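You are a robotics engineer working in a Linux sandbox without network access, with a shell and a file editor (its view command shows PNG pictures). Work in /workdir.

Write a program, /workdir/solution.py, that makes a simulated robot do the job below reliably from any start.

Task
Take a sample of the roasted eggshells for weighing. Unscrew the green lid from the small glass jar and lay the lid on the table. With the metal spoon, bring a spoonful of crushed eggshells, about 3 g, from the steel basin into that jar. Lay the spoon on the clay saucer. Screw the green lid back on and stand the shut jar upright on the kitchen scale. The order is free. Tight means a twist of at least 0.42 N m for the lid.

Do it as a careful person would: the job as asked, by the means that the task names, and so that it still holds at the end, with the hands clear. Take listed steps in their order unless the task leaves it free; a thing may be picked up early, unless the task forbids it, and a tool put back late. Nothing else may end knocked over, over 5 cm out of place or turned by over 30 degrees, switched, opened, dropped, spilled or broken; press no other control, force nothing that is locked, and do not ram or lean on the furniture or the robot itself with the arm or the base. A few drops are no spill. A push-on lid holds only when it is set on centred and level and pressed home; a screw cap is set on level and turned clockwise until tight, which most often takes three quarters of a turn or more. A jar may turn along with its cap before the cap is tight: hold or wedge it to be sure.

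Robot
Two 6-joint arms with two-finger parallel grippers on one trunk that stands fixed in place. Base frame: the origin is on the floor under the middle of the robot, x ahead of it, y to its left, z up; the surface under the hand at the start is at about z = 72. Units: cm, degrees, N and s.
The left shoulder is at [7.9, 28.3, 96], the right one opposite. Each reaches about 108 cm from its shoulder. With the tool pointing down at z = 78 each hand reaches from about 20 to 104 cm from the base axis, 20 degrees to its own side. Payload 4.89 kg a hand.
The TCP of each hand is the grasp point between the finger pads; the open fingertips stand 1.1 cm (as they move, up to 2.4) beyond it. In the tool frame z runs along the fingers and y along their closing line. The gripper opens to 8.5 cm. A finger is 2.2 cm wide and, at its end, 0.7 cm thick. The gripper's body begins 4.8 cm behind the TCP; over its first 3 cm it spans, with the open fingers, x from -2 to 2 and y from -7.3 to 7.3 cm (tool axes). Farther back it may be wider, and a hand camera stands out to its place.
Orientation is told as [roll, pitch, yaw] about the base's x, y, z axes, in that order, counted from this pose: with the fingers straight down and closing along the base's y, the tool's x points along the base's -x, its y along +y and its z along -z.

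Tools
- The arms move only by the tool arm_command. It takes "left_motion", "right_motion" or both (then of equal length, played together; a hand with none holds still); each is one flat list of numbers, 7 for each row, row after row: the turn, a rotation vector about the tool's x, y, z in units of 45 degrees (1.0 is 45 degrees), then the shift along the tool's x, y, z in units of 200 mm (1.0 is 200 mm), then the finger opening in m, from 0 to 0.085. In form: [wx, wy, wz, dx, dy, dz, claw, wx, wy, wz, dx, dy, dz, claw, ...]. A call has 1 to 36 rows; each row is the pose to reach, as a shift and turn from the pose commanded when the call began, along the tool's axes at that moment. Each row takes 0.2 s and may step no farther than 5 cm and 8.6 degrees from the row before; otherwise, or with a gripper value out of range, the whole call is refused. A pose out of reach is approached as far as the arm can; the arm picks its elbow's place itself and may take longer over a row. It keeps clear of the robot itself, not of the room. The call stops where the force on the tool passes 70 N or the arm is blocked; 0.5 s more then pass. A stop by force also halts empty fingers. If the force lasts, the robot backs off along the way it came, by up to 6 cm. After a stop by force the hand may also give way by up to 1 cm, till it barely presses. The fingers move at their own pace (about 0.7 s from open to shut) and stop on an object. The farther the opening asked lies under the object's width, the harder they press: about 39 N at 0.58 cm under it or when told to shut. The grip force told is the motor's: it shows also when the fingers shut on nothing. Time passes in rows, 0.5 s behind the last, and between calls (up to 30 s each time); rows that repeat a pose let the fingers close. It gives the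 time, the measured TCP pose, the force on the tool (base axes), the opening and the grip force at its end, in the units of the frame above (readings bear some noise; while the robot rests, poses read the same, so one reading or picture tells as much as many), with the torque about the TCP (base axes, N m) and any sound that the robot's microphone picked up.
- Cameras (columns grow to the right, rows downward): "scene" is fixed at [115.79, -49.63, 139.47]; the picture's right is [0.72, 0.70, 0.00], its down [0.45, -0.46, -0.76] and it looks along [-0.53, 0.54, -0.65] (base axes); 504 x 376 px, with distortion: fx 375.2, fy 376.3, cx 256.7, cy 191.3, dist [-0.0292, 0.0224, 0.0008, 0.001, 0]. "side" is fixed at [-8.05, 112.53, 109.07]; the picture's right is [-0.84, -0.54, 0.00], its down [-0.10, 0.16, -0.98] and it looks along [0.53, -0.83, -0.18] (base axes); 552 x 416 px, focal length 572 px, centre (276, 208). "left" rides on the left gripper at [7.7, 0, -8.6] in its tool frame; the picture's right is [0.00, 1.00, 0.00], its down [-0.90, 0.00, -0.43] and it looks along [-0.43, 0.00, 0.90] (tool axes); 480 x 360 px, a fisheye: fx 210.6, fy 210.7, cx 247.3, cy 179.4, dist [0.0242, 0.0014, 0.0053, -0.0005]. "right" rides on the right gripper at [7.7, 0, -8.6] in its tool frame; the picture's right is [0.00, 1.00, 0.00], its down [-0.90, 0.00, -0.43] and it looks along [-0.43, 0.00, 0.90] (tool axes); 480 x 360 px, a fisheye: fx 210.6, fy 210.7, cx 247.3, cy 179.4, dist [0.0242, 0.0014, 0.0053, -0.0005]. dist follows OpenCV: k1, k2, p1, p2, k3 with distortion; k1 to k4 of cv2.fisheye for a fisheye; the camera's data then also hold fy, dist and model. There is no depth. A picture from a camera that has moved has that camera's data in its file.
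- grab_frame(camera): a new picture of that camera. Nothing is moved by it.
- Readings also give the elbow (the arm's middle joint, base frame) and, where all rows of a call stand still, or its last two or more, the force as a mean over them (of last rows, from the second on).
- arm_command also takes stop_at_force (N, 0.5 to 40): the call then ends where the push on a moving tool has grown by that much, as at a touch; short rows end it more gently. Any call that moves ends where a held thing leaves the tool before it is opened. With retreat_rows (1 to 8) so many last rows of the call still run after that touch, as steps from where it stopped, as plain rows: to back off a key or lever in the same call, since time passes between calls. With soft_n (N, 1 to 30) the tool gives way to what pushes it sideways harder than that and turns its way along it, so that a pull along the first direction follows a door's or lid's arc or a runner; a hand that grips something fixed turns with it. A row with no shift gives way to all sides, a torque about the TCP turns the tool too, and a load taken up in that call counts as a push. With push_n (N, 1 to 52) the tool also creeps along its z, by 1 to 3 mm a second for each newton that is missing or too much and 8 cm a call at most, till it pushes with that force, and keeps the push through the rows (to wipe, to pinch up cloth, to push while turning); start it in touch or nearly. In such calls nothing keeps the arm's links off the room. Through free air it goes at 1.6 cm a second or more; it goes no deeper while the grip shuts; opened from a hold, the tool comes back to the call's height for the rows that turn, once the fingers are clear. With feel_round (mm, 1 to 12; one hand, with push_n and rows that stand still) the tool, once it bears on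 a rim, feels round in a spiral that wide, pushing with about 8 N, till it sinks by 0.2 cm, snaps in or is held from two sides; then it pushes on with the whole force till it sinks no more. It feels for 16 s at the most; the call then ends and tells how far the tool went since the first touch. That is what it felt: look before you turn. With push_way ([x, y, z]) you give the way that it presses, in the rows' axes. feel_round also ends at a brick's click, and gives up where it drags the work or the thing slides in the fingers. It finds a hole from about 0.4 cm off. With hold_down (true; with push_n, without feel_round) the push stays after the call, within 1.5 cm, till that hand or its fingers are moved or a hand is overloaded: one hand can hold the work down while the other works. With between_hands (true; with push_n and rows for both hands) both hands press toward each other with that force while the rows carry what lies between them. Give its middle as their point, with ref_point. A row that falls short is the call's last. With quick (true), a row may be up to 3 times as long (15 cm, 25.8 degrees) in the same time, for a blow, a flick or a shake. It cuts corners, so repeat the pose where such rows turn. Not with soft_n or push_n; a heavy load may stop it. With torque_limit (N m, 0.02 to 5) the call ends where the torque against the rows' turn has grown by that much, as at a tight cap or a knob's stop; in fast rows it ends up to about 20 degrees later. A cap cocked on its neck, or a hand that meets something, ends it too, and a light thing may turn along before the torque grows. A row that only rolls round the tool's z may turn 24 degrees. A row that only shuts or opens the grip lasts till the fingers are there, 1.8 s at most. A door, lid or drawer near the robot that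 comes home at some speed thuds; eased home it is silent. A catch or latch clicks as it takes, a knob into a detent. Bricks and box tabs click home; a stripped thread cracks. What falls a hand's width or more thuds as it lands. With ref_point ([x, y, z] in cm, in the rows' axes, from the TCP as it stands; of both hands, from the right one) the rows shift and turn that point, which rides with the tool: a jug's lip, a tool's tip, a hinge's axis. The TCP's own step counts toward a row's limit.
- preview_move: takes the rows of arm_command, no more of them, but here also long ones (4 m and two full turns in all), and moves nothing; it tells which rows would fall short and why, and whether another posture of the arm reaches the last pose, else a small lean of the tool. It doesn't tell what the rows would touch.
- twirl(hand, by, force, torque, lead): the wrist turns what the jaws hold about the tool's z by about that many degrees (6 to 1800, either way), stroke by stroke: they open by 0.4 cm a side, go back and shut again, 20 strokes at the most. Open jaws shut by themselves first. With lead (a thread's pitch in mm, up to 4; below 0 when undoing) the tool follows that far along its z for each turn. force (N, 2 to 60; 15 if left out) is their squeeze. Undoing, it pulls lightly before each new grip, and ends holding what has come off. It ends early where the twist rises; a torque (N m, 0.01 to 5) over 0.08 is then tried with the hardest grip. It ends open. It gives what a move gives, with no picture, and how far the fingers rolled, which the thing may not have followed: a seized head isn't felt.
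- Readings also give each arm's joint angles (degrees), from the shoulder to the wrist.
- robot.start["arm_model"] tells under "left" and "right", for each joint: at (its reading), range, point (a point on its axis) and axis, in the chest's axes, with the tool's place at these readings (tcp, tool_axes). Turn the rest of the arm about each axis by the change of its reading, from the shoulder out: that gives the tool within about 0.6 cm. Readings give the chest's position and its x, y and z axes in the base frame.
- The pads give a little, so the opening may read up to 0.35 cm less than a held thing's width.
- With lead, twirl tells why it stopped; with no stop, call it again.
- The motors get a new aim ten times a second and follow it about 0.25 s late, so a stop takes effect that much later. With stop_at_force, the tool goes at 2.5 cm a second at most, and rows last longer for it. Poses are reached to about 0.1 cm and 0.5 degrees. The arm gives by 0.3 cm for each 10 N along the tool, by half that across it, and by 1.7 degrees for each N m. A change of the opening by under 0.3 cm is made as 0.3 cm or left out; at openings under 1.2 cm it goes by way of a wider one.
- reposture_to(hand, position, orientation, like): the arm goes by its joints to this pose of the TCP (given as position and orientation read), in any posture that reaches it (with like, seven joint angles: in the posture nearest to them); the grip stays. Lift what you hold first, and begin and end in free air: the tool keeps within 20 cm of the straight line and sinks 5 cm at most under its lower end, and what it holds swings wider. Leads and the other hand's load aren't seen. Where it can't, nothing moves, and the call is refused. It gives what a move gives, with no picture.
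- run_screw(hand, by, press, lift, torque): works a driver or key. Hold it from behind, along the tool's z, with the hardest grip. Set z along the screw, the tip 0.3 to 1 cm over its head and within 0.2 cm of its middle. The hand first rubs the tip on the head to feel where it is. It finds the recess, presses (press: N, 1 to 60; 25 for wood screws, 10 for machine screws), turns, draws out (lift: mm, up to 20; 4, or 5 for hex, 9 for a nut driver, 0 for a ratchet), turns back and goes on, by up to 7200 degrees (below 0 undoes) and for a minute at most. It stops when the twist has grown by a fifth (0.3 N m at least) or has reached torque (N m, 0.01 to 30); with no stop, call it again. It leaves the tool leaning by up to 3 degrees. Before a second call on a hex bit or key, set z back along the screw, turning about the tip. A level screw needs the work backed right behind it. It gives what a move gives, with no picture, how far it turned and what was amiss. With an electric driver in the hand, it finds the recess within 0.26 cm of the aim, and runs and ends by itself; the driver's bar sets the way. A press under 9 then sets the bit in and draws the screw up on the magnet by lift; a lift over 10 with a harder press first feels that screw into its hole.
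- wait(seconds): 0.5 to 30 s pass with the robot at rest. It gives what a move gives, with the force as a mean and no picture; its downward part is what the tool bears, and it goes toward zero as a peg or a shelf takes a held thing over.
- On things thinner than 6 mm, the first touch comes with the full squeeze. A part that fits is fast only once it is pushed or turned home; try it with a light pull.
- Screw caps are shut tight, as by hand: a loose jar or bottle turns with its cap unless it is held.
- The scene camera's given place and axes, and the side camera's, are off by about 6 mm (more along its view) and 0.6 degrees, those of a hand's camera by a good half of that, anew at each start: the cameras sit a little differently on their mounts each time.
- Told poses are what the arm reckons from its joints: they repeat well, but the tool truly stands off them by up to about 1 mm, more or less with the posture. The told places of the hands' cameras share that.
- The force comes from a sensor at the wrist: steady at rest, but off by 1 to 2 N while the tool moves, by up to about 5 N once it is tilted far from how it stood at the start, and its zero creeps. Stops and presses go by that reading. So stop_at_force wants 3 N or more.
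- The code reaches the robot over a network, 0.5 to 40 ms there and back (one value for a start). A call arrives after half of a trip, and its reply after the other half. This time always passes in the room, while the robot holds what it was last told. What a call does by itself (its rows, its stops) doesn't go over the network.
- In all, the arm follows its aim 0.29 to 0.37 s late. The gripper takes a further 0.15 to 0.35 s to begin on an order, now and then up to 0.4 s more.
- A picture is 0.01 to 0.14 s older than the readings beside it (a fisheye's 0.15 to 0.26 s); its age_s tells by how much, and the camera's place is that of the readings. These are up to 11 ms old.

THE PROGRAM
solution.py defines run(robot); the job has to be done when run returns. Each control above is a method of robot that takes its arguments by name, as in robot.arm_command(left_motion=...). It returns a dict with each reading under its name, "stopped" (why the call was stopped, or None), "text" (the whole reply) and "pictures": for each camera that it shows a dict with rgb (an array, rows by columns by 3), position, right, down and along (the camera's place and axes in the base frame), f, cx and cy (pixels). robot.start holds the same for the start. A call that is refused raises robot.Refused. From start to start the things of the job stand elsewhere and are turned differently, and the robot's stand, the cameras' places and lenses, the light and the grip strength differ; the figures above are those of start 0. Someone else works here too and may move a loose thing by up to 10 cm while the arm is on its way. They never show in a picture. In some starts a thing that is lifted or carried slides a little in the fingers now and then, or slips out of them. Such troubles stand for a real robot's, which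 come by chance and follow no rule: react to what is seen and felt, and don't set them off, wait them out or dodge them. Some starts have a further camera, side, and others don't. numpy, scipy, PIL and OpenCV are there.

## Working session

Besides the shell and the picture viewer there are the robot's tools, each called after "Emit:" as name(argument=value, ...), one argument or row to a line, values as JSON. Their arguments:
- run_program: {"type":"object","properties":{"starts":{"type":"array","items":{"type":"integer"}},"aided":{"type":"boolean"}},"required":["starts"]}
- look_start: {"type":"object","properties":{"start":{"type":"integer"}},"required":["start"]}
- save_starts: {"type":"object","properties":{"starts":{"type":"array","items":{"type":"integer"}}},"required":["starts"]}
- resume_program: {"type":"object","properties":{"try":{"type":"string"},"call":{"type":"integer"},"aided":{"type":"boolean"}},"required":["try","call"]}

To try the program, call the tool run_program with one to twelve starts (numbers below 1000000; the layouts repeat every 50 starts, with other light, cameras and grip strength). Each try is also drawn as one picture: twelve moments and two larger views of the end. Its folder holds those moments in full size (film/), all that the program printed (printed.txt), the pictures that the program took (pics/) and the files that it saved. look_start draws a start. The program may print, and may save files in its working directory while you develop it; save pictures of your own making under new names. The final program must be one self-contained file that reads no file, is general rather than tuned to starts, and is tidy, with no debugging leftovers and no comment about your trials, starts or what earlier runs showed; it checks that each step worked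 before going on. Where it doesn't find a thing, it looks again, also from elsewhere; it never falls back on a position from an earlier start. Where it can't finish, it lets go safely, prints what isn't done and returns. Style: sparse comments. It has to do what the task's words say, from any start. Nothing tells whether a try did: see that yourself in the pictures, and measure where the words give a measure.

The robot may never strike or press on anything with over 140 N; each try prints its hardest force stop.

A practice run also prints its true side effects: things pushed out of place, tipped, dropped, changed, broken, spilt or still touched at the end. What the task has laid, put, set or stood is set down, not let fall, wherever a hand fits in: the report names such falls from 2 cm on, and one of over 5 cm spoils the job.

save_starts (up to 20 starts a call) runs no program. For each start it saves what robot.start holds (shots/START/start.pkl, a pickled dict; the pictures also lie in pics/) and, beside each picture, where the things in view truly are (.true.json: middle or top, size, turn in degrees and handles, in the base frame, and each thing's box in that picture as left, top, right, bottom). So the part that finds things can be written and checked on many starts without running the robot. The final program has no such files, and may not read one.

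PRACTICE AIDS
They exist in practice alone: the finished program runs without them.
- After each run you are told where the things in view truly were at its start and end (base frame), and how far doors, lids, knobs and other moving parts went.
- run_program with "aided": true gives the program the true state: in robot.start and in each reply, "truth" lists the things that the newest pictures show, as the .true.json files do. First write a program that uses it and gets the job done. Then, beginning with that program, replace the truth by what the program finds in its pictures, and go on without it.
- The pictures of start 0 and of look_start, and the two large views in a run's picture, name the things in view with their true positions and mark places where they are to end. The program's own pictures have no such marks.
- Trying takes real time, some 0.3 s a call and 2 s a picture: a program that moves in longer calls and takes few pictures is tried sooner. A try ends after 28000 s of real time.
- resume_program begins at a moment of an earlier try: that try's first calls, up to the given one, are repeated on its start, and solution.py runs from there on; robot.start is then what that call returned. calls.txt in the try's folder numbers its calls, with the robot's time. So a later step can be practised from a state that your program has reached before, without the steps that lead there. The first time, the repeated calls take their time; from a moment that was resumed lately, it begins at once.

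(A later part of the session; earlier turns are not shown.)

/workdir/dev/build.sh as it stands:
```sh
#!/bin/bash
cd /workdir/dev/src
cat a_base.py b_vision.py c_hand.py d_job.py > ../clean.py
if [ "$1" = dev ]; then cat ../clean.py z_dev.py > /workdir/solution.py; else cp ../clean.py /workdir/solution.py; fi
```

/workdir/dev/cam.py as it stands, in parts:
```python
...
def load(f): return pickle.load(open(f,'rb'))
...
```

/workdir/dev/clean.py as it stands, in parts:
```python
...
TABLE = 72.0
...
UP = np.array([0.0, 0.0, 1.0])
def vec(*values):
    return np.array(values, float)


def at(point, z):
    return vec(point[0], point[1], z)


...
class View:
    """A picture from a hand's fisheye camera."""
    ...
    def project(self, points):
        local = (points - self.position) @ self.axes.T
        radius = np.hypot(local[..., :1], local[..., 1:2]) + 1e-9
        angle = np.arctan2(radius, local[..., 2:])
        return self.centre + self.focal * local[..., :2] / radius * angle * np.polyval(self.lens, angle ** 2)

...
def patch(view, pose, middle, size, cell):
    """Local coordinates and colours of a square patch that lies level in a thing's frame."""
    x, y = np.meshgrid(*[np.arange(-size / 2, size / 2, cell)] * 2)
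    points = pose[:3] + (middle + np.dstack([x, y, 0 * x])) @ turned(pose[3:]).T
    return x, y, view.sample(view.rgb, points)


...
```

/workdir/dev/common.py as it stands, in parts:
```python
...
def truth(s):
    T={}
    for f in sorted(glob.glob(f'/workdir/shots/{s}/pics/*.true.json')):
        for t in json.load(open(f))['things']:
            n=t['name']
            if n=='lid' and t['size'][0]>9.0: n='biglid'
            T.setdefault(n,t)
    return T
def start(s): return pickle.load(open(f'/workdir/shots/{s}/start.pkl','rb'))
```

```bash
cd /workdir/dev; cat vh.py; cat mont.py; cat common.py; ls /workdir/runs/011_start11 | head -80; cat /workdir/runs/013*/printed.txt | cut -c1-230 | head -150
```

```text
from vt import *
import os; Z=float(os.environ.get("Z",2.5))
ims=[]; rng=np.random.default_rng(1)
for w in sys.argv[1:]:
    p=pickle.load(open(f'../runs/{w}.pkl','rb')); t=tr(p['truth'],'spoon'); v=View(p); hand=p['pose']['left']
    dip=30-hand[4]
    off=(vec(0,0,-2.8))@tool_axes(vec(0,0,0,0,30,0))
    exp=vec(*hand[:3]+tool_axes(hand)@off,hand[3]+180,dip,0)
    pose=find_held_spoon(v,exp)
    if pose is None: print(w,'NONE'); continue
    score=match(v,HELD_SPOON,pose[None],0.1)[0]
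    g=grams_on_spoon(v,pose)
    mid=pose[:3]+turned(pose[3:])@vec(3,0,.9)
    print(w,'dip %.0f'%dip,'chg',pose-exp,'score %.2f'%score,'mid err',t and mid-t['centre'],'tilt',t and t['tilt'],'g %.2f = %.1f flakes'%(g,g/.375))
    im=cv2.resize(p['rgb'][:,:,::-1],None,fx=Z,fy=Z,interpolation=cv2.INTER_CUBIC)
    uv=v.project(pose[:3]+SPOON.points@turned(pose[3:]).T)*Z+(Z-1)/2
    for u in uv: cv2.circle(im,np.int32(u).tolist(),1,(255,0,255),-1)
    m=np.int32(uv[22:].mean(0)); im=cv2.copyMakeBorder(im,160,160,130,130,0)[m[1]:m[1]+320,m[0]:m[0]+260].copy()
    cv2.putText(im,w[4:]+' %.1f'%(g/.375),(5,15),0,0.5,(0,0,255),2); ims.append(im)
while len(ims)%6: ims.append(ims[0]*0)
cv2.imwrite('m.png',np.vstack([np.hstack(ims[i:i+6]) for i in range(0,len(ims),6)]))
import sys,pickle,cv2,numpy as np
# mont.py out scale cols files...
out,sc,cols=sys.argv[1],float(sys.argv[2]),int(sys.argv[3])
ims=[]
import os
for f in sys.argv[4:]:
    if not os.path.exists(f.split('@')[0]):
        if ims: ims.append(ims[0]*0)
        continue
    crop=None
    if '@' in f: f,c=f.split('@'); crop=[int(x) for x in c.split(',')]
    im=pickle.load(open(f,'rb'))['rgb'][:,:,::-1].copy() if f.endswith('.pkl') else cv2.imread(f)
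    if crop: im=im[crop[1]:crop[3],crop[0]:crop[2]]
    if not ims: W,H=int(im.shape[1]*sc),int(im.shape[0]*sc)
    im=cv2.resize(im,(W,H),interpolation=cv2.INTER_CUBIC if sc>=1 else cv2.INTER_AREA)
    cv2.putText(im,f.split('/')[-1][:-4],(5,15),0,0.5,(0,255,255),1)
    ims.append(im)
while len(ims)%cols: ims.append(ims[0]*0)
cv2.imwrite(out,np.vstack([np.hstack(ims[i:i+cols]) for i in range(0,len(ims),cols)]))
import json,pickle,glob,numpy as np
def truth(s):
    T={}
    for f in sorted(glob.glob(f'/workdir/shots/{s}/pics/*.true.json')):
        for t in json.load(open(f))['things']:
            n=t['name']
            if n=='lid' and t['size'][0]>9.0: n='biglid'
            T.setdefault(n,t)
    return T
def start(s): return pickle.load(open(f'/workdir/shots/{s}/start.pkl','rb'))
calls.txt
film
film.png
p004_search.pkl
p008_search.pkl
p013_search.pkl
p017_search.pkl
p021_search.pkl
p025_search.pkl
p029_search.pkl
p033_search.pkl
p036_hover_over_lid.pkl
p039_calibrate.pkl
p042_calibrate.pkl
p045_calibrate.pkl
p048_hover_over_lid.pkl
p051_hover_over_lid.pkl
p060_hover_over_lid.pkl
p065_steady_jar.pkl
p068_steady_jar.pkl
p075_steady_jar.pkl
p078_hover_over_lid.pkl
p081_open_jar.pkl
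p121_hover_over_lid.pkl
p125_take_spoon.pkl
p129_take_spoon.pkl
p141_inspect_spoon.pkl
p146_inspect_spoon.pkl
p152_inspect_spoon.pkl
p160_look_into_jar.pkl
p163_hover_over_lid.pkl
p201_shut_jar.pkl
p214_hover_over_lid.pkl
p217_calibrate.pkl
p220_calibrate.pkl
p223_calibrate.pkl
p226_hover_over_lid.pkl
p235_hover_over_lid.pkl
p240_take_spoon.pkl
p244_take_spoon.pkl
p256_put_spoon_away.pkl
p260_put_spoon_away.pkl
p264_put_spoon_away.pkl
p272_put_spoon_away.pkl
p277_end.pkl
pics
printed.txt
solution.py
1  t 205.4 l [58.53, 17.35, 87.59] [0.0, 0.0, -134.9] F [0.0, 0.4, 0.1] Tz 0.02 w 8.51 0.1
3  PIC
   TRUTH [('sample jar', [58.6, 17.7, 77.4], -107.0, 0, [8.4, 8.4, 10.8]), ('lid', [42.6, 13.1, 72.7], -50.0, 0, [7.2, 7.1, 1.5])]
4  t 207.3 l [58.53, 17.35, 87.6] [0.0, 0.0, -134.9] F [-0.2, 0.1, 0.5] Tz 0.02 w 8.51 0.1
5  t 209.5 l [58.49, 17.36, 83.76] [0.0, 0.0, -134.9] F [-0.1, 0.5, 0.3] Tz 0.02 w 8.51 0.1
7  t 212.6 l [58.48, 17.43, 83.77] [-0.2, 0.0, -134.9] F [-3.0, 1.9, 2.2] Tz 0.13 w 6.52 39.6
   CENTRE -135 aim [58.49 17.33] pose [58.47 17.43] f [-2.98  1.6   1.1 ] side -3.24
9  t 214.4 l [58.38, 17.46, 83.79] [-0.1, 0.1, -134.8] F [0.1, 1.3, 1.0] Tz 0.07 w 6.52 39.5
   CENTRE -135 aim [58.38 17.44] pose [58.38 17.46] f [0.34 1.28 0.56] side -0.66
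11  t 216.3 l [58.38, 17.45, 83.79] [-0.1, 0.1, -134.8] F [0.3, 1.4, 0.2] Tz 0.01 w 6.52 38.8
   CENTRE -135 aim [58.35 17.47] pose [58.38 17.45] f [0.64 1.26 0.57] side -0.44
13  t 218.1 l [58.38, 17.45, 83.79] [-0.1, 0.1, -134.8] F [0.3, 1.1, 0.7] Tz -0.01 w 6.52 39.7
14  t 219.6 l [58.38, 17.45, 83.8] [-0.1, 0.1, -134.8] F [0.0, 0.5, 0.2] Tz 0.01 w 8.48 0.0
15  t 221.3 l [58.35, 17.5, 83.7] [-0.1, 0.1, -44.9] F [0.1, -0.2, 0.4] Tz 0.03 w 8.48 0.0
16  t 222.1 l [58.36, 17.51, 83.72] [0.0, 0.1, -45.0] F [-0.2, -0.4, 0.1] Tz 0.03 w 8.48 0.1
18  t 225.2 l [58.54, 17.62, 83.88] [0.3, 0.1, -44.8] F [3.1, 4.7, 5.5] Tz 0.03 w 6.52 39.1
   CENTRE -45 aim [58.34 17.48] pose [58.54 17.61] f [3.5  4.38 3.1 ] side 5.57
20  t 227.2 l [58.57, 17.7, 83.87] [0.0, 0.0, -44.9] F [0.1, -0.1, 2.1] Tz 0.05 w 6.52 39.3
   CENTRE -45 aim [58.53 17.68] pose [58.59 17.71] f [0.21 0.95 2.55] side 0.82
22  t 229.0 l [58.59, 17.71, 83.87] [0.0, 0.0, -44.9] F [-0.4, 1.8, 6.0] Tz 0.05 w 6.52 39.5
   CENTRE -45 aim [58.56 17.71] pose [58.59 17.71] f [0.6  1.22 2.9 ] side 1.29
24  t 230.9 l [58.6, 17.74, 83.87] [-0.1, -0.1, -44.9] F [0.2, -2.1, 2.1] Tz 0.02 w 6.52 39.1
25  t 232.5 l [58.6, 17.74, 83.87] [0.0, 0.0, -44.8] F [-0.3, -0.2, 0.1] Tz 0.01 w 8.48 0.1
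26  t 234.2 l [58.6, 17.74, 83.74] [-0.1, -0.1, -135.0] F [0.1, -0.2, 0.3] Tz 0.02 w 8.48 0.1
27  t 235.0 l [58.6, 17.74, 83.74] [0.0, -0.1, -134.8] F [-0.4, -0.1, 0.4] Tz 0.02 w 8.48 0.1
29  t 238.1 l [58.6, 17.75, 83.74] [-0.1, -0.1, -134.7] F [0.1, -0.3, 0.4] Tz -0.04 w 6.52 39.5
   CENTRE -135 aim [58.61 17.75] pose [58.6  17.74] f [-0.05  0.2   0.71] side -0.18
31  t 239.9 l [58.6, 17.74, 83.74] [-0.1, -0.1, -134.7] F [-0.3, 0.0, 0.1] Tz 0.04 w 6.52 39.7
   CENTRE -135 aim [58.6  17.76] pose [58.6  17.74] f [0.03 0.17 0.74] side -0.10
33  t 241.8 l [58.6, 17.74, 83.74] [-0.1, -0.1, -134.7] F [1.0, -0.7, 0.2] Tz -0.08 w 6.52 39.1
   CENTRE -135 aim [58.6  17.76] pose [58.6  17.74] f [0.03 0.2  0.69] side -0.12
35  t 243.7 l [58.6, 17.74, 83.74] [-0.1, -0.1, -134.7] F [0.1, 0.0, 0.2] Tz 0.05 w 6.52 39.8
36  t 244.9 l [58.63, 17.84, 83.74] [-0.1, -0.1, -135.2] F [-0.4, -0.1, 0.1] Tz 0.02 w 8.48 0.1
37  t 246.6 l [58.62, 17.84, 83.74] [0.0, -0.1, -45.0] F [-0.5, 0.4, 0.3] Tz 0.03 w 8.48 0.1
38  t 247.5 l [58.62, 17.84, 83.75] [0.0, -0.1, -45.0] F [-0.7, 0.4, 0.2] Tz 0.02 w 8.48 0.1
40  t 250.5 l [58.59, 17.79, 83.76] [-0.1, -0.1, -45.0] F [-1.0, 0.1, 1.4] Tz 0.01 w 6.52 39.8
   CENTRE -45 aim [58.59 17.77] pose [58.59 17.79] f [-0.77 -0.54  0.56] side -0.93
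42  t 252.4 l [58.59, 17.79, 83.76] [-0.1, -0.1, -45.0] F [-1.1, -0.6, 0.2] Tz 0.03 w 6.52 39.2
   CENTRE -45 aim [58.56 17.74] pose [58.59 17.79] f [-0.81 -0.54  0.51] side -0.95
44  t 254.3 l [58.59, 17.77, 83.75] [0.0, 0.0, -45.0] F [-0.3, 1.3, 0.1] Tz 0.05 w 6.52 39.1
   CENTRE -45 aim [58.53 17.7 ] pose [58.57 17.75] f [0.26 1.86 0.65] side 1.50
46  t 256.1 l [58.58, 17.77, 83.75] [-0.1, -0.1, -45.0] F [-0.1, 1.0, 0.3] Tz -0.02 w 6.52 39.5
47  t 257.4 l [58.58, 17.76, 83.75] [-0.1, -0.1, -45.0] F [-0.4, 0.6, 0.3] Tz 0.02 w 8.48 0.0
48  t 258.2 l [58.54, 17.75, 87.69] [0.0, -0.1, -45.0] F [-0.6, -0.2, -0.3] Tz 0.01 w 8.48 0.1
50  PIC
   TRUTH [('sample jar', [58.6, 17.7, 77.4], -106.0, 0, [8.4, 8.4, 10.8]), ('lid', [42.6, 13.1, 72.7], -50.0, 0, [7.2, 7.1, 1.5])]
51  t 263.1 l [42.35, 12.99, 76.53] [0.3, 0.1, 45.0] F [0.2, -0.2, 0.3] Tz 0.0 w 8.48 0.1
52  t 264.8 l [42.42, 13.03, 73.82] [0.2, 0.0, 45.1] F [-0.4, 0.6, 0.6] Tz 0.05 w 8.48 0.1
53  t 266.9 l [42.43, 13.03, 73.84] [0.1, 0.0, 45.1] F [-0.3, 0.4, 0.4] Tz 0.05 w 7.11 39.8
54  t 268.1 l [42.43, 13.03, 73.84] [0.1, 0.0, 45.1] F [-0.4, 0.1, 0.3] Tz 0.05 w 8.51 0.1
55  t 269.7 l [42.42, 13.02, 73.85] [0.0, 0.0, -45.4] F [0.2, 0.3, 0.4] Tz 0.03 w 8.51 0.2
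56  t 271.6 l [42.42, 13.02, 73.87] [0.0, -0.1, -45.2] F [-0.1, 0.3, 0.2] Tz 0.02 w 7.08 39.4
   LID [42.43 13.03 73.84 45.1   0.    0.1 ] [ 42.42  13.02  73.87 -45.2   -0.1    0.  ]
58  PIC
   TRUTH [('sample jar', [58.6, 17.7, 77.4], -106.0, 0, [8.4, 8.4, 10.8]), ('lid', [42.4, 13.0, 72.8], -49.0, 0, [7.2, 7.1, 1.5])]
59  t 275.7 l [58.54, 17.76, 85.66] [0.0, -0.1, -45.2] F [-0.6, 0.3, 0.4] Tz 0.02 w 7.08 38.9
61  PIC
   TRUTH [('sample jar', [58.6, 17.7, 77.4], -106.0, 0, [8.4, 8.4, 10.8]), ('lid', [58.5, 17.8, 84.6], -47.0, 0, [7.2, 7.1, 1.5])]
JAR [58.58 17.76 83.1 ]
62  t 277.6 l [58.54, 17.77, 84.89] [0.0, 0.0, -45.2] F [-0.4, 0.1, 0.1] Tz 0.03 w 7.08 38.5
63  t 279.8 l [58.59, 17.73, 84.14] [0.0, -0.1, -45.2] F [-0.2, 0.3, 0.5] Tz 0.02 w 7.08 39.0
   ACROSS 0 pose-jar [ 0.02 -0.01  1.04] F [0.23 0.11 0.14]
65  t 281.6 l [58.56, 17.75, 84.96] [0.0, -0.1, -45.2] F [-0.6, 0.1, 0.2] Tz 0.01 w 7.08 38.0
66  t 282.5 l [58.59, 17.86, 84.96] [0.0, -0.1, -45.2] F [-0.8, 0.3, 0.1] Tz 0.02 w 7.08 38.6
67  t 284.7 l [58.64, 17.82, 84.11] [0.0, -0.1, -45.2] F [0.0, 0.7, 0.8] Tz 0.05 w 7.08 39.4
   ACROSS 0.08 pose-jar [-0.    0.09  1.01] F [0.36 0.06 0.18]
69  t 286.6 l [58.6, 17.81, 84.93] [0.0, -0.1, -45.2] F [-0.5, -0.3, 0.1] Tz 0.0 w 7.08 38.4
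70  t 287.4 l [58.47, 17.74, 84.92] [0.0, -0.1, -45.2] F [-0.1, 0.0, -0.3] Tz 0.0 w 7.08 39.1
71  t 289.6 l [58.52, 17.75, 84.16] [0.0, -0.1, -45.2] F [-0.2, 0.0, 0.2] Tz 0.01 w 7.08 38.2
   ACROSS -0.08 pose-jar [-0.04 -0.05  1.06] F [ 0.   -0.31 -0.11]
73  t 291.5 l [58.47, 17.77, 84.9] [0.0, 0.0, -45.2] F [-0.6, 0.2, -0.2] Tz 0.01 w 7.08 38.6
74  t 292.4 l [58.64, 17.92, 84.92] [0.0, -0.1, -45.2] F [-0.7, -0.1, 0.2] Tz 0.01 w 7.08 38.8
75  t 293.9 l [58.71, 17.89, 84.65] [0.0, -0.1, -45.2] F [-0.1, 0.2, 0.2] Tz 0.03 w 7.08 38.8 !! ["stopped in row 5 (left hand): the force on the tool changed by as much as was asked; the commanded pose now lies on the row's line,
   ACROSS 0.16 pose-jar [-0.    0.19  1.55] F [-0.02  0.12 -0.16]
77  t 295.7 l [58.71, 17.87, 84.85] [0.0, -0.1, -45.2] F [-0.6, -0.2, 0.1] Tz 0.02 w 7.08 38.2
78  t 296.6 l [58.44, 17.65, 84.84] [0.0, -0.1, -45.2] F [-0.4, 0.8, -0.1] Tz 0.01 w 7.08 39.0
79  t 298.2 l [58.46, 17.62, 84.64] [0.0, -0.1, -45.2] F [-0.5, 0.4, 0.8] Tz 0.02 w 7.08 38.2 !! ["stopped in row 5 (left hand): the force on the tool changed by as much as was asked; the commanded pose now lies on the row's line,
   ACROSS -0.16 pose-jar [ 0.01 -0.18  1.54] F [0.09 0.27 0.09]
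81  t 300.1 l [58.46, 17.63, 84.86] [0.0, -0.1, -45.2] F [-0.6, 0.2, -0.2] Tz 0.03 w 7.08 39.0
82  t 300.9 l [58.72, 17.97, 84.83] [0.0, -0.1, -45.2] F [-0.8, 0.3, -0.3] Tz -0.01 w 7.08 38.4
83  t 302.5 l [58.76, 17.96, 84.65] [0.0, -0.1, -45.2] F [0.0, 0.2, 0.8] Tz 0.01 w 7.08 38.6 !! ["stopped in row 5 (left hand): the force on the tool changed by as much as was asked; the commanded pose now lies on the row's line, 
   ACROSS 0.24 pose-jar [-0.02  0.27  1.55] F [ 0.18  0.07 -0.02]
85  t 304.3 l [58.76, 17.94, 84.84] [0.0, -0.1, -45.2] F [-0.2, 0.3, -0.4] Tz 0.01 w 7.08 38.3
86  t 305.2 l [58.41, 17.63, 84.84] [0.0, -0.1, -45.2] F [-0.3, 0.6, -0.3] Tz 0.02 w 7.08 38.7
87  t 306.8 l [58.4, 17.63, 84.65] [0.0, -0.1, -45.2] F [-0.5, 0.3, 0.8] Tz 0.02 w 7.08 38.8 !! ["stopped in row 5 (left hand): the force on the tool changed by as much as was asked; the commanded pose now lies on the row's line, 
   ACROSS -0.24 pose-jar [-0.04 -0.22  1.55] F [0.1  0.   0.48]
89  t 308.6 l [58.4, 17.63, 84.82] [0.0, -0.1, -45.2] F [-0.2, 0.3, 0.2] Tz 0.02 w 7.08 38.8
91  PIC
   TRUTH [('sample jar', [58.6, 17.7, 77.4], -106.0, 0, [8.4, 8.4, 10.8]), ('lid', [58.4, 17.6, 83.7], -47.0, 0, [7.2, 7.1, 1.5])]
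92  t 310.5 l [58.61, 17.68, 84.82] [0.0, -0.1, -45.2] F [-0.4, 0.6, 0.2] Tz 0.02 w 7.08 38.7
93  t 312.8 l [58.65, 17.67, 84.11] [0.0, -0.1, -45.2] F [-0.3, 0.1, 0.6] Tz 0.04 w 7.08 39.0
   ALONG 0.08 pose-jar [ 0.11 -0.01  1.01] F [0.07 0.1  0.07]
95  t 314.6 l [58.64, 17.69, 84.83] [0.0, 0.0, -45.2] F [0.1, 0.6, 0.0] Tz 0.0 w 7.08 39.3
97  PIC
   TRUTH [('sample jar', [58.6, 17.7, 77.4], -106.0, 0, [8.4, 8.4, 10.8]), ('lid', [58.6, 17.7, 83.7], -47.0, 0, [7.2, 7.1, 1.5])]
98  t 316.5 l [58.54, 17.81, 84.84] [0.0, -0.1, -45.2] F [-0.1, 0.2, 0.0] Tz 0.01 w 7.08 38.7
99  t 318.7 l [58.53, 17.82, 84.11] [0.0, -0.1, -45.2] F [-0.1, -0.1, 0.0] Tz 0.02 w 7.08 38.4
   ALONG -0.08 pose-jar [-0.08  0.01  1.01] F [-0.01 -0.19 -0.27]
101  t 320.6 l [58.5, 17.8, 84.84] [0.0, 0.0, -45.2] F [-0.3, -0.1, -0.3] Tz 0.0 w 7.08 38.6
103  PIC
   TRUTH [('sample jar', [58.6, 17.7, 77.4], -106.0, 0, [8.4, 8.4, 10.8]), ('lid', [58.5, 17.8, 83.7], -47.0, 0, [7.2, 7.1, 1.5])]
104  t 322.5 l [58.66, 17.67, 84.81] [0.0, 0.0, -45.2] F [-0.7, -0.1, 0.1] Tz 0.0 w 7.08 38.4
105  t 324.7 l [58.72, 17.65, 84.04] [0.0, -0.1, -45.2] F [-0.6, 0.0, 0.7] Tz 0.03 w 7.08 38.3
   ALONG 0.16 pose-jar [0.17 0.02 0.94] F [-0.09 -0.22 -0.26]
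107  t 326.6 l [58.68, 17.64, 84.84] [0.0, 0.0, -45.2] F [-0.2, 0.0, 0.5] Tz -0.01 w 7.08 38.8
109  PIC
   TRUTH [('sample jar', [58.6, 17.7, 77.4], -106.0, 0, [8.4, 8.4, 10.8]), ('lid', [58.7, 17.6, 83.8], -47.0, 0, [7.2, 7.1, 1.5])]
110  t 328.5 l [58.48, 17.91, 84.88] [0.0, -0.1, -45.2] F [-0.2, 0.2, -0.3] Tz 0.01 w 7.08 38.5
111  t 329.9 l [58.45, 17.89, 84.66] [0.0, -0.1, -45.2] F [-0.7, 0.2, 0.6] Tz 0.02 w 7.08 38.4 !! ["stopped in row 5 (left hand): the force on the tool changed by as much as was asked; the commanded pose now lies on the row's line
   ALONG -0.16 pose-jar [-0.19  0.    1.56] F [-0.12 -0.03  0.03]
113  t 331.8 l [58.47, 17.89, 84.83] [0.0, -0.1, -45.2] F [-0.9, 0.2, 0.3] Tz 0.02 w 7.08 38.7
115  PIC
   TRUTH [('sample jar', [58.6, 17.7, 77.4], -106.0, 0, [8.4, 8.4, 10.8]), ('lid', [58.5, 17.9, 83.7], -47.0, 0, [7.2, 7.1, 1.5])]
116  t 333.7 l [58.68, 17.6, 84.85] [0.0, 0.0, -45.2] F [-0.7, 0.3, 0.4] Tz -0.01 w 7.08 38.3
117  t 335.4 l [58.71, 17.64, 84.6] [0.0, -0.1, -45.2] F [-0.7, 0.1, -0.2] Tz 0.03 w 7.08 38.4 !! ["stopped in row 6 (left hand): the force on the tool changed by as much as was asked; the commanded pose now lies on the row's line
   ALONG 0.24 pose-jar [0.17 0.01 1.5 ] F [-0.35  0.13 -0.36]
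119  t 337.2 l [58.69, 17.61, 84.93] [0.0, -0.1, -45.2] F [-0.3, 0.3, -0.1] Tz 0.01 w 7.08 38.3
121  PIC
   TRUTH [('sample jar', [58.6, 17.7, 77.4], -106.0, 0, [8.4, 8.4, 10.8]), ('lid', [58.7, 17.6, 83.8], -47.0, 0, [7.2, 7.1, 1.5])]
122  t 339.1 l [58.44, 17.97, 84.95] [0.0, -0.1, -45.2] F [-0.5, 0.3, 0.0] Tz 0.01 w 7.08 38.9
123  t 340.6 l [58.43, 17.99, 84.65] [0.0, -0.1, -45.2] F [-0.3, 0.6, 0.5] Tz 0.0 w 7.08 38.7 !! ["stopped in row 5 (left hand): the force on the tool changed by as much as was asked; the commanded pose now lies on the row's line,
   ALONG -0.24 pose-jar [-0.27  0.06  1.55] F [-0.01  0.1   0.54]
125  t 342.5 l [58.42, 17.97, 84.86] [0.0, -0.1, -45.2] F [-0.1, 0.0, 0.1] Tz 0.01 w 7.08 38.6
127  PIC
   TRUTH [('sample jar', [58.6, 17.7, 77.4], -106.0, 0, [8.4, 8.4, 10.8]), ('lid', [58.4, 18.0, 83.7], -47.0, 0, [7.2, 7.1, 1.5])]
128  t 344.4 l [58.78, 17.98, 84.64] [0.0, -0.1, -45.2] F [-1.2, -0.1, 0.6] Tz 0.02 w 7.08 39.2
129  t 354.0 l [58.56, 17.65, 83.84] [0.3, 0.1, -45.2] F [1.1, 0.6, -0.8] Tz 0.07 w 7.08 38.9 !! ['the left tool went since the first touch: [-0.2, -0.34, -0.79]', 'stopped in row 3 (left hand): it sank and bears again, or is held
   FEEL 45 pose-jar [ 0.06 -0.09  0.74] F [-0.68  0.76  0.68]
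132  PIC
   TRUTH [('sample jar', [58.6, 17.7, 77.4], -106.0, 0, [8.4, 8.4, 10.8]), ('lid', [58.6, 17.7, 82.7], -47.0, 0, [7.2, 7.1, 1.5])]
133  t 356.7 l [58.56, 17.64, 83.84] [0.2, 0.1, -45.2] F [-0.9, 0.0, -1.1] Tz -0.03 w 7.08 38.6 !! ["stopped in row 1 (left hand): the force on the tool changed by as much as was asked; the commanded pose now lies on the row's lin
134  t 357.9 l [58.46, 17.44, 83.83] [-0.5, 0.1, -29.1] F [-6.2, -3.1, 2.3] Tz -2.2 w 7.08 39.9
135  t 359.3 l [58.48, 17.46, 83.93] [-0.5, 0.1, -29.0] F [-0.2, 1.2, 0.7] Tz 0.02 w 7.08 40.3 !! ["stopped in row 4 (left hand): the force on the tool changed by as much as was asked; the commanded pose now lies on the row's line
136  t 360.5 l [58.48, 17.44, 83.89] [-0.2, 0.2, -44.7] F [-0.4, 0.0, -1.0] Tz 0.11 w 7.08 40.0
138  PIC
   TRUTH [('sample jar', [58.5, 17.4, 77.5], -96.0, 1, [8.4, 8.4, 10.8]), ('lid', [58.6, 17.3, 82.8], -49.0, 1, [7.2, 7.1, 1.5])]
139  t 362.4 l [58.37, 17.49, 84.31] [0.0, 0.2, -45.0] F [3.9, -1.5, -11.0] Tz 0.11 w 7.08 39.9
140  t 379.9 l [58.38, 17.44, 83.8] [0.3, -0.1, -49.1] F [0.6, 2.2, 8.3] Tz -0.05 w 7.08 40.0 !! ['the left tool went since the first touch: [-0.01, -0.01, 0.0]']
   FEEL -135 pose-jar [ 0.08 -0.36  0.7 ] F [1.42 1.3  7.93]
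143  PIC
   TRUTH [('sample jar', [58.5, 17.4, 77.4], -97.0, 1, [8.4, 8.4, 10.8]), ('lid', [58.5, 17.3, 82.7], -53.0, 1, [7.2, 7.1, 1.5])]
144  t 383.7 l [58.37, 17.41, 84.01] [0.5, 0.1, -49.0] F [0.1, -0.1, -1.1] Tz 0.02 w 7.08 40.1 !! ["stopped in row 6 (left hand): the force on the tool changed by as much as was asked; the commanded pose now lies on the row's line
145  t 385.1 l [58.25, 17.37, 84.02] [-0.4, 0.4, -25.7] F [0.1, 1.4, -0.2] Tz -1.18 w 7.17 39.6
146  t 386.4 l [58.29, 17.36, 84.17] [-0.3, 0.4, -23.6] F [-1.0, 0.3, 0.4] Tz 0.04 w 7.17 39.4 !! ["stopped in row 3 (left hand): the force on the tool changed by as much as was asked; the commanded pose now lies on the row's line
147  t 387.6 l [58.32, 17.37, 84.15] [-0.3, 0.4, -44.9] F [-0.8, 0.7, 0.3] Tz 0.03 w 7.17 39.4
149  PIC
   TRUTH [('sample jar', [58.4, 17.3, 77.7], -94.0, 0, [8.4, 8.4, 10.8]), ('lid', [58.4, 17.3, 83.1], -60.0, 0, [7.2, 7.1, 1.5])]
150  t 389.5 l [58.58, 17.45, 84.58] [-0.4, 0.5, -44.9] F [-4.0, -1.1, -1.3] Tz 0.01 w 7.17 39.9
151  t 407.3 l [58.4, 17.15, 83.92] [-0.1, 0.4, -46.4] F [-1.6, 8.8, 9.1] Tz -0.05 w 7.17 40.3 !! ['the left tool went since the first touch: [-0.13, -0.29, -0.03]']
   FEEL -45 pose-jar [ 0.3  -0.56  0.82] F [-1.19  8.55  8.7 ]
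```

```bash
cd /workdir/dev; ./build.sh dev; ls ../runs/0*/p*look_into_jar.pkl; cat > vj.py <<'E'
import sys,pickle,glob; sys.path.insert(0,'/workdir/dev')
from clean import *
ims=[]
for f in sys.argv[1:]:
    p=pickle.load(open(f,'rb')); v=View(p)
    c=np.int32(v.project(at(v.position,73)))
    im=cv2.resize(p['rgb'][c[1]-50:c[1]+50,c[0]-50:c[0]+50,::-1],None,fx=4,fy=4,interpolation=cv2.INTER_CUBIC)
    cv2.putText(im,f[8:26],(5,15),0,0.5,(0,0,255),2); ims.append(im); print(f,v.position)
while len(ims)%3: ims.append(ims[0]*0)
cv2.imwrite('m.png',np.vstack([np.hstack(ims[i:i+3]) for i in range(0,len(ims),3)]))
E
python3 vj.py ../runs/0*/p*look_into_jar.pkl; python3 -c "
from common import *
s=start(0); 
for h in ('left','right'): print(h, s['arm_model'][h]['range'], s['arm_model'][h]['point'])
print(truth(0).keys()); print(truth(34)['spoon'])"; cat x_probe.py
```

```text
../runs/011_start11/p160_look_into_jar.pkl
../runs/011_start2/p189_look_into_jar.pkl
../runs/011_start2/p234_look_into_jar.pkl
../runs/011_start25/p169_look_into_jar.pkl
../runs/011_start3/p149_look_into_jar.pkl
../runs/011_start31/p195_look_into_jar.pkl
../runs/011_start11/p160_look_into_jar.pkl [58.4  11.45 99.2 ]
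../runs/011_start2/p189_look_into_jar.pkl [58.18 17.05 99.22]
../runs/011_start2/p234_look_into_jar.pkl [58.17 17.13 99.16]
../runs/011_start25/p169_look_into_jar.pkl [55.05 23.99 99.18]
../runs/011_start3/p149_look_into_jar.pkl [58.37 17.29 99.15]
../runs/011_start31/p195_look_into_jar.pkl [57.78 17.13 99.24]
left [[-170.0, 170.0], [-95.0, 112.0], [0.0, 0.0], [2.0, 164.0], [-66.0, 273.0], [-170.0, 170.0], [-175.0, 175.0]] [[6.0, 42.0, 0.0], [7.95, 28.34, 0.0], [7.95, 28.34, 0.0], [21.3, 43.48, 39.63], [59.06, 48.86, 30.55], [60.85, 36.29, 30.55], [70.74, 37.71, 20.55]]
right [[-170.0, 170.0], [-95.0, 112.0], [0.0, 0.0], [2.0, 164.0], [-66.0, 273.0], [-170.0, 170.0], [-175.0, 175.0]] [[6.0, -42.0, 0.0], [4.4, -28.29, 0.0], [4.4, -28.29, 0.0], [10.36, -40.79, 42.26], [47.44, -36.45, 30.33], [45.97, -23.83, 30.33], [55.91, -22.67, 20.34]]
dict_keys(['sample jar', 'spoon', 'steel basin', 'plant saucer', 'kitchen scale pan', 'white bottle cap', 'funnel', 'big vinegar bottle', 'kitchen scale tare button', 'kitchen scale', 'blue canister cap', 'lid', 'hand scoop', 'plastic canister', 'biglid'])
{'name': 'spoon', 'centre': [28.7, 26.5, 72.9], 'size': [18.9, 3.9, 1.8], 'yaw': -80.0, 'tilt': 0, 'foot_top_z': [72.0, 73.8], 'handles': [[28.2, 29.1, 72.8]], 'box': [185, -69, 220, -58]}

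def run(robot):
    job = Job(robot); L = job.left
    job.right.travel(RIGHT_ASIDE, 0, 0); L.travel(vec(48, 30, 90), 0, 0)
    def tilt(yaw, a):
        return Rotation.from_matrix(turned([0, a, 0]) @ turned([yaw, 0, 0])).as_euler('ZYX', degrees=True)
    for x in (26, 29, 32):
        for y in (12, 22, 32, 42, 50):
            o = []
            for head in range(-180, 180, 45):
                p = vec(x, y, 74); s = ''
                for turn, pitch, a in ((180, 30, 0), (180, 0, 0), (0, 0, 0), (180, 0, 15), (0, 0, 15), (180, 0, 28), (0, 0, 28)):
                    e = tilt(head + turn, a); e[1] += pitch; e[0] = job.left_yaw(e[0], p)
                    s += 'Y' if L.reaches(vec(*p, *e)) else '.'
                o.append(s)
            print(x, y, *o)
    print(robot.start['arm_model']['left']['point'])
```

View /workdir/dev/m.png

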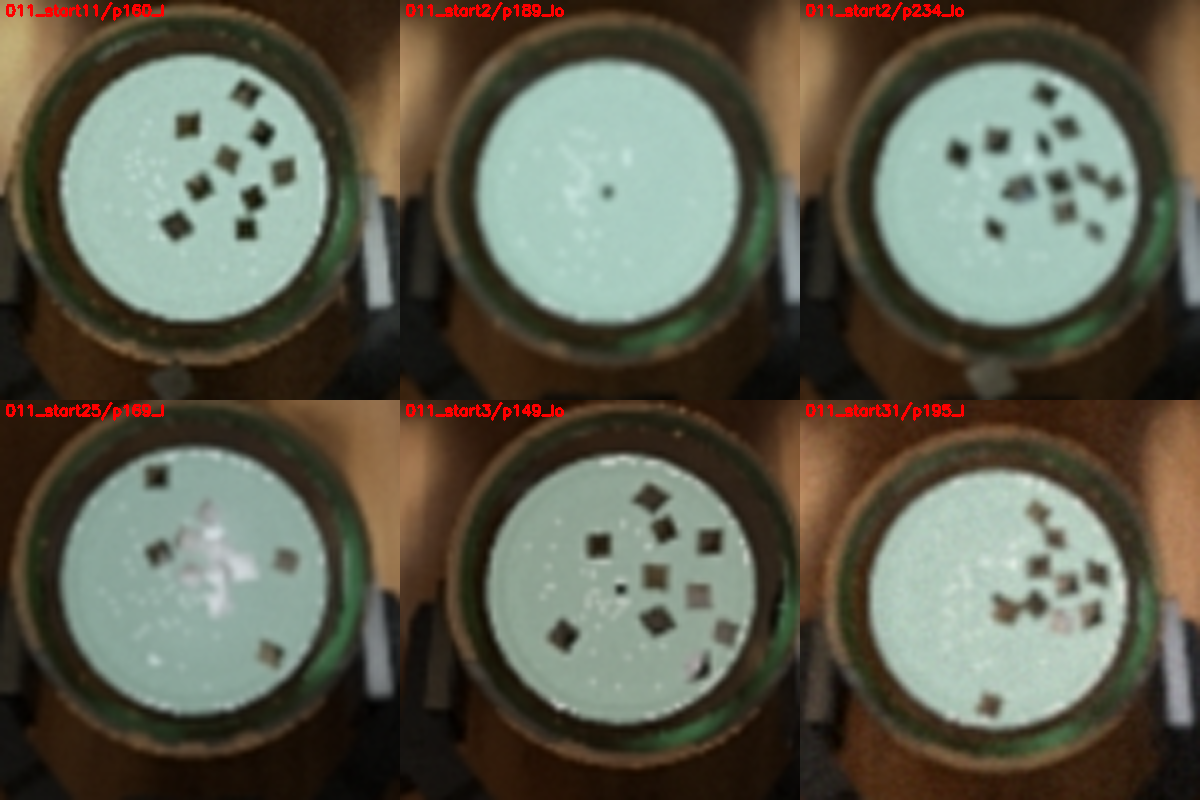

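```bash
cd /workdir/dev; cat > t.py <<'E'
import sys,pickle,glob; sys.path.insert(0,'/workdir/dev')
from clean import *
ims=[]
for f in sys.argv[1:]:
    p=pickle.load(open(f,'rb')); v=View(p)
    cell=0.05
    x,y,c=patch(v,vec(*at(v.position,TABLE),0,0,0),0.8*UP,11,cell)
    green=c[1]-c[0]; mid=np.hypot(x,y)<3
    full=np.percentile(green[mid],70); br=np.percentile(c[1][mid],70)
    lab,n=ndimage.label((green>full/2)&(c[1]>0.7*br))
    bottom=lab==1+np.bincount(lab.ravel())[1:].argmax()
    (cx,cy),r=cv2.minEnclosingCircle(np.float32(np.c_[x[bottom],y[bottom]]))
    inside=np.hypot(x-cx,y-cy)<r-0.35
    fl=inside&(green<0.55*full)
    lab,n=ndimage.label(fl); a=np.bincount(lab.ravel())[1:]*cell**2
    print(f[8:26],'%.1f %.1f r %.2f full %.0f'%(cx,cy,r,full),np.sort(a).round(2))
    im=np.uint8(np.clip(np.moveaxis(c,0,-1)[...,::-1],0,255)).copy(); m=im.copy(); m[fl]=(255,0,255); m[~inside]//=2
    ims.append(np.vstack([im,m,np.uint8(np.clip(green/full*200,0,255))[...,None].repeat(3,2)]))
cv2.imwrite('m.png',np.hstack(ims))
E
python3 t.py ../runs/0*/p*look_into_jar.pkl; cp m.png m2.png; for s in 11 2 25 3 31; do echo $s; grep -E "GRAMS|inspect_spoon PIC|tip_back.* t|pour" ../runs/011_start$s/printed.txt | awk '/PIC/{printf "%s ",$1} /GRAMS/{print $2,$3,$5} /pour/{printf "P"} /tip_back/{printf "T"}' | tr '\n' '|'; echo; done; python3 mont.py m.png 2.2 8 $(for f in ../runs/011_start{11,2,25,3,31}/p*inspect_spoon.pkl; do echo $f@205,20,290,150; done)
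```

```text
011_start11/p160_l -0.3 0.5 r 4.18 full 31 [0.32 0.35 0.42 0.46 0.48 0.54 0.54 0.57 0.57]
011_start2/p189_lo 0.1 0.4 r 4.10 full 35 []
011_start2/p234_lo 0.1 0.3 r 4.10 full 34 [0.03 0.11 0.25 0.33 0.33 0.35 0.48 0.48 0.75 0.88]
011_start25/p169_l -0.3 0.7 r 4.16 full 26 [0.47 0.55 0.56 4.67]
011_start3/p149_lo 0.5 0.4 r 4.19 full 19 [0.02 0.6  0.64 0.65 0.71 0.73 0.73 0.75 0.77 0.78 0.8 ]
011_start31/p195_l -0.2 0.2 r 4.01 full 22 [0.54 3.   3.11]
11
141 spoon 0.15 1.15|146 spoon 3.19 1.15|PPP152 spoon 0.12 1.15|jar 2.17 |
2
151 spoon 0.00 1.15|156 spoon 1.76 1.15|161 spoon 1.87 1.26|166 spoon 1.83 1.37|171 spoon 1.67 1.47|176 TTjar 0.00 |209 spoon 0.18 1.59|214 spoon 1.02 1.59|219 spoon 3.17 1.76|PPP225 spoon 0.07 1.77|jar 1.85 |
25
145 spoon 0.14 1.15|150 spoon 1.61 1.15|155 spoon 3.12 1.27|PPP161 spoon 0.13 1.28|jar 3.20 |
3
129 spoon 0.00 1.15|134 spoon 2.82 1.15|PPP140 spoon 0.00 1.18|jar 3.56 |
31
156 spoon 0.15 1.15|161 spoon 2.53 1.15|166 spoon 3.90 1.20|TT171 spoon 0.14 1.15|176 spoon 1.98 1.15|181 spoon 3.32 1.24|PPP187 spoon 0.00 1.23|jar 3.78 |
```

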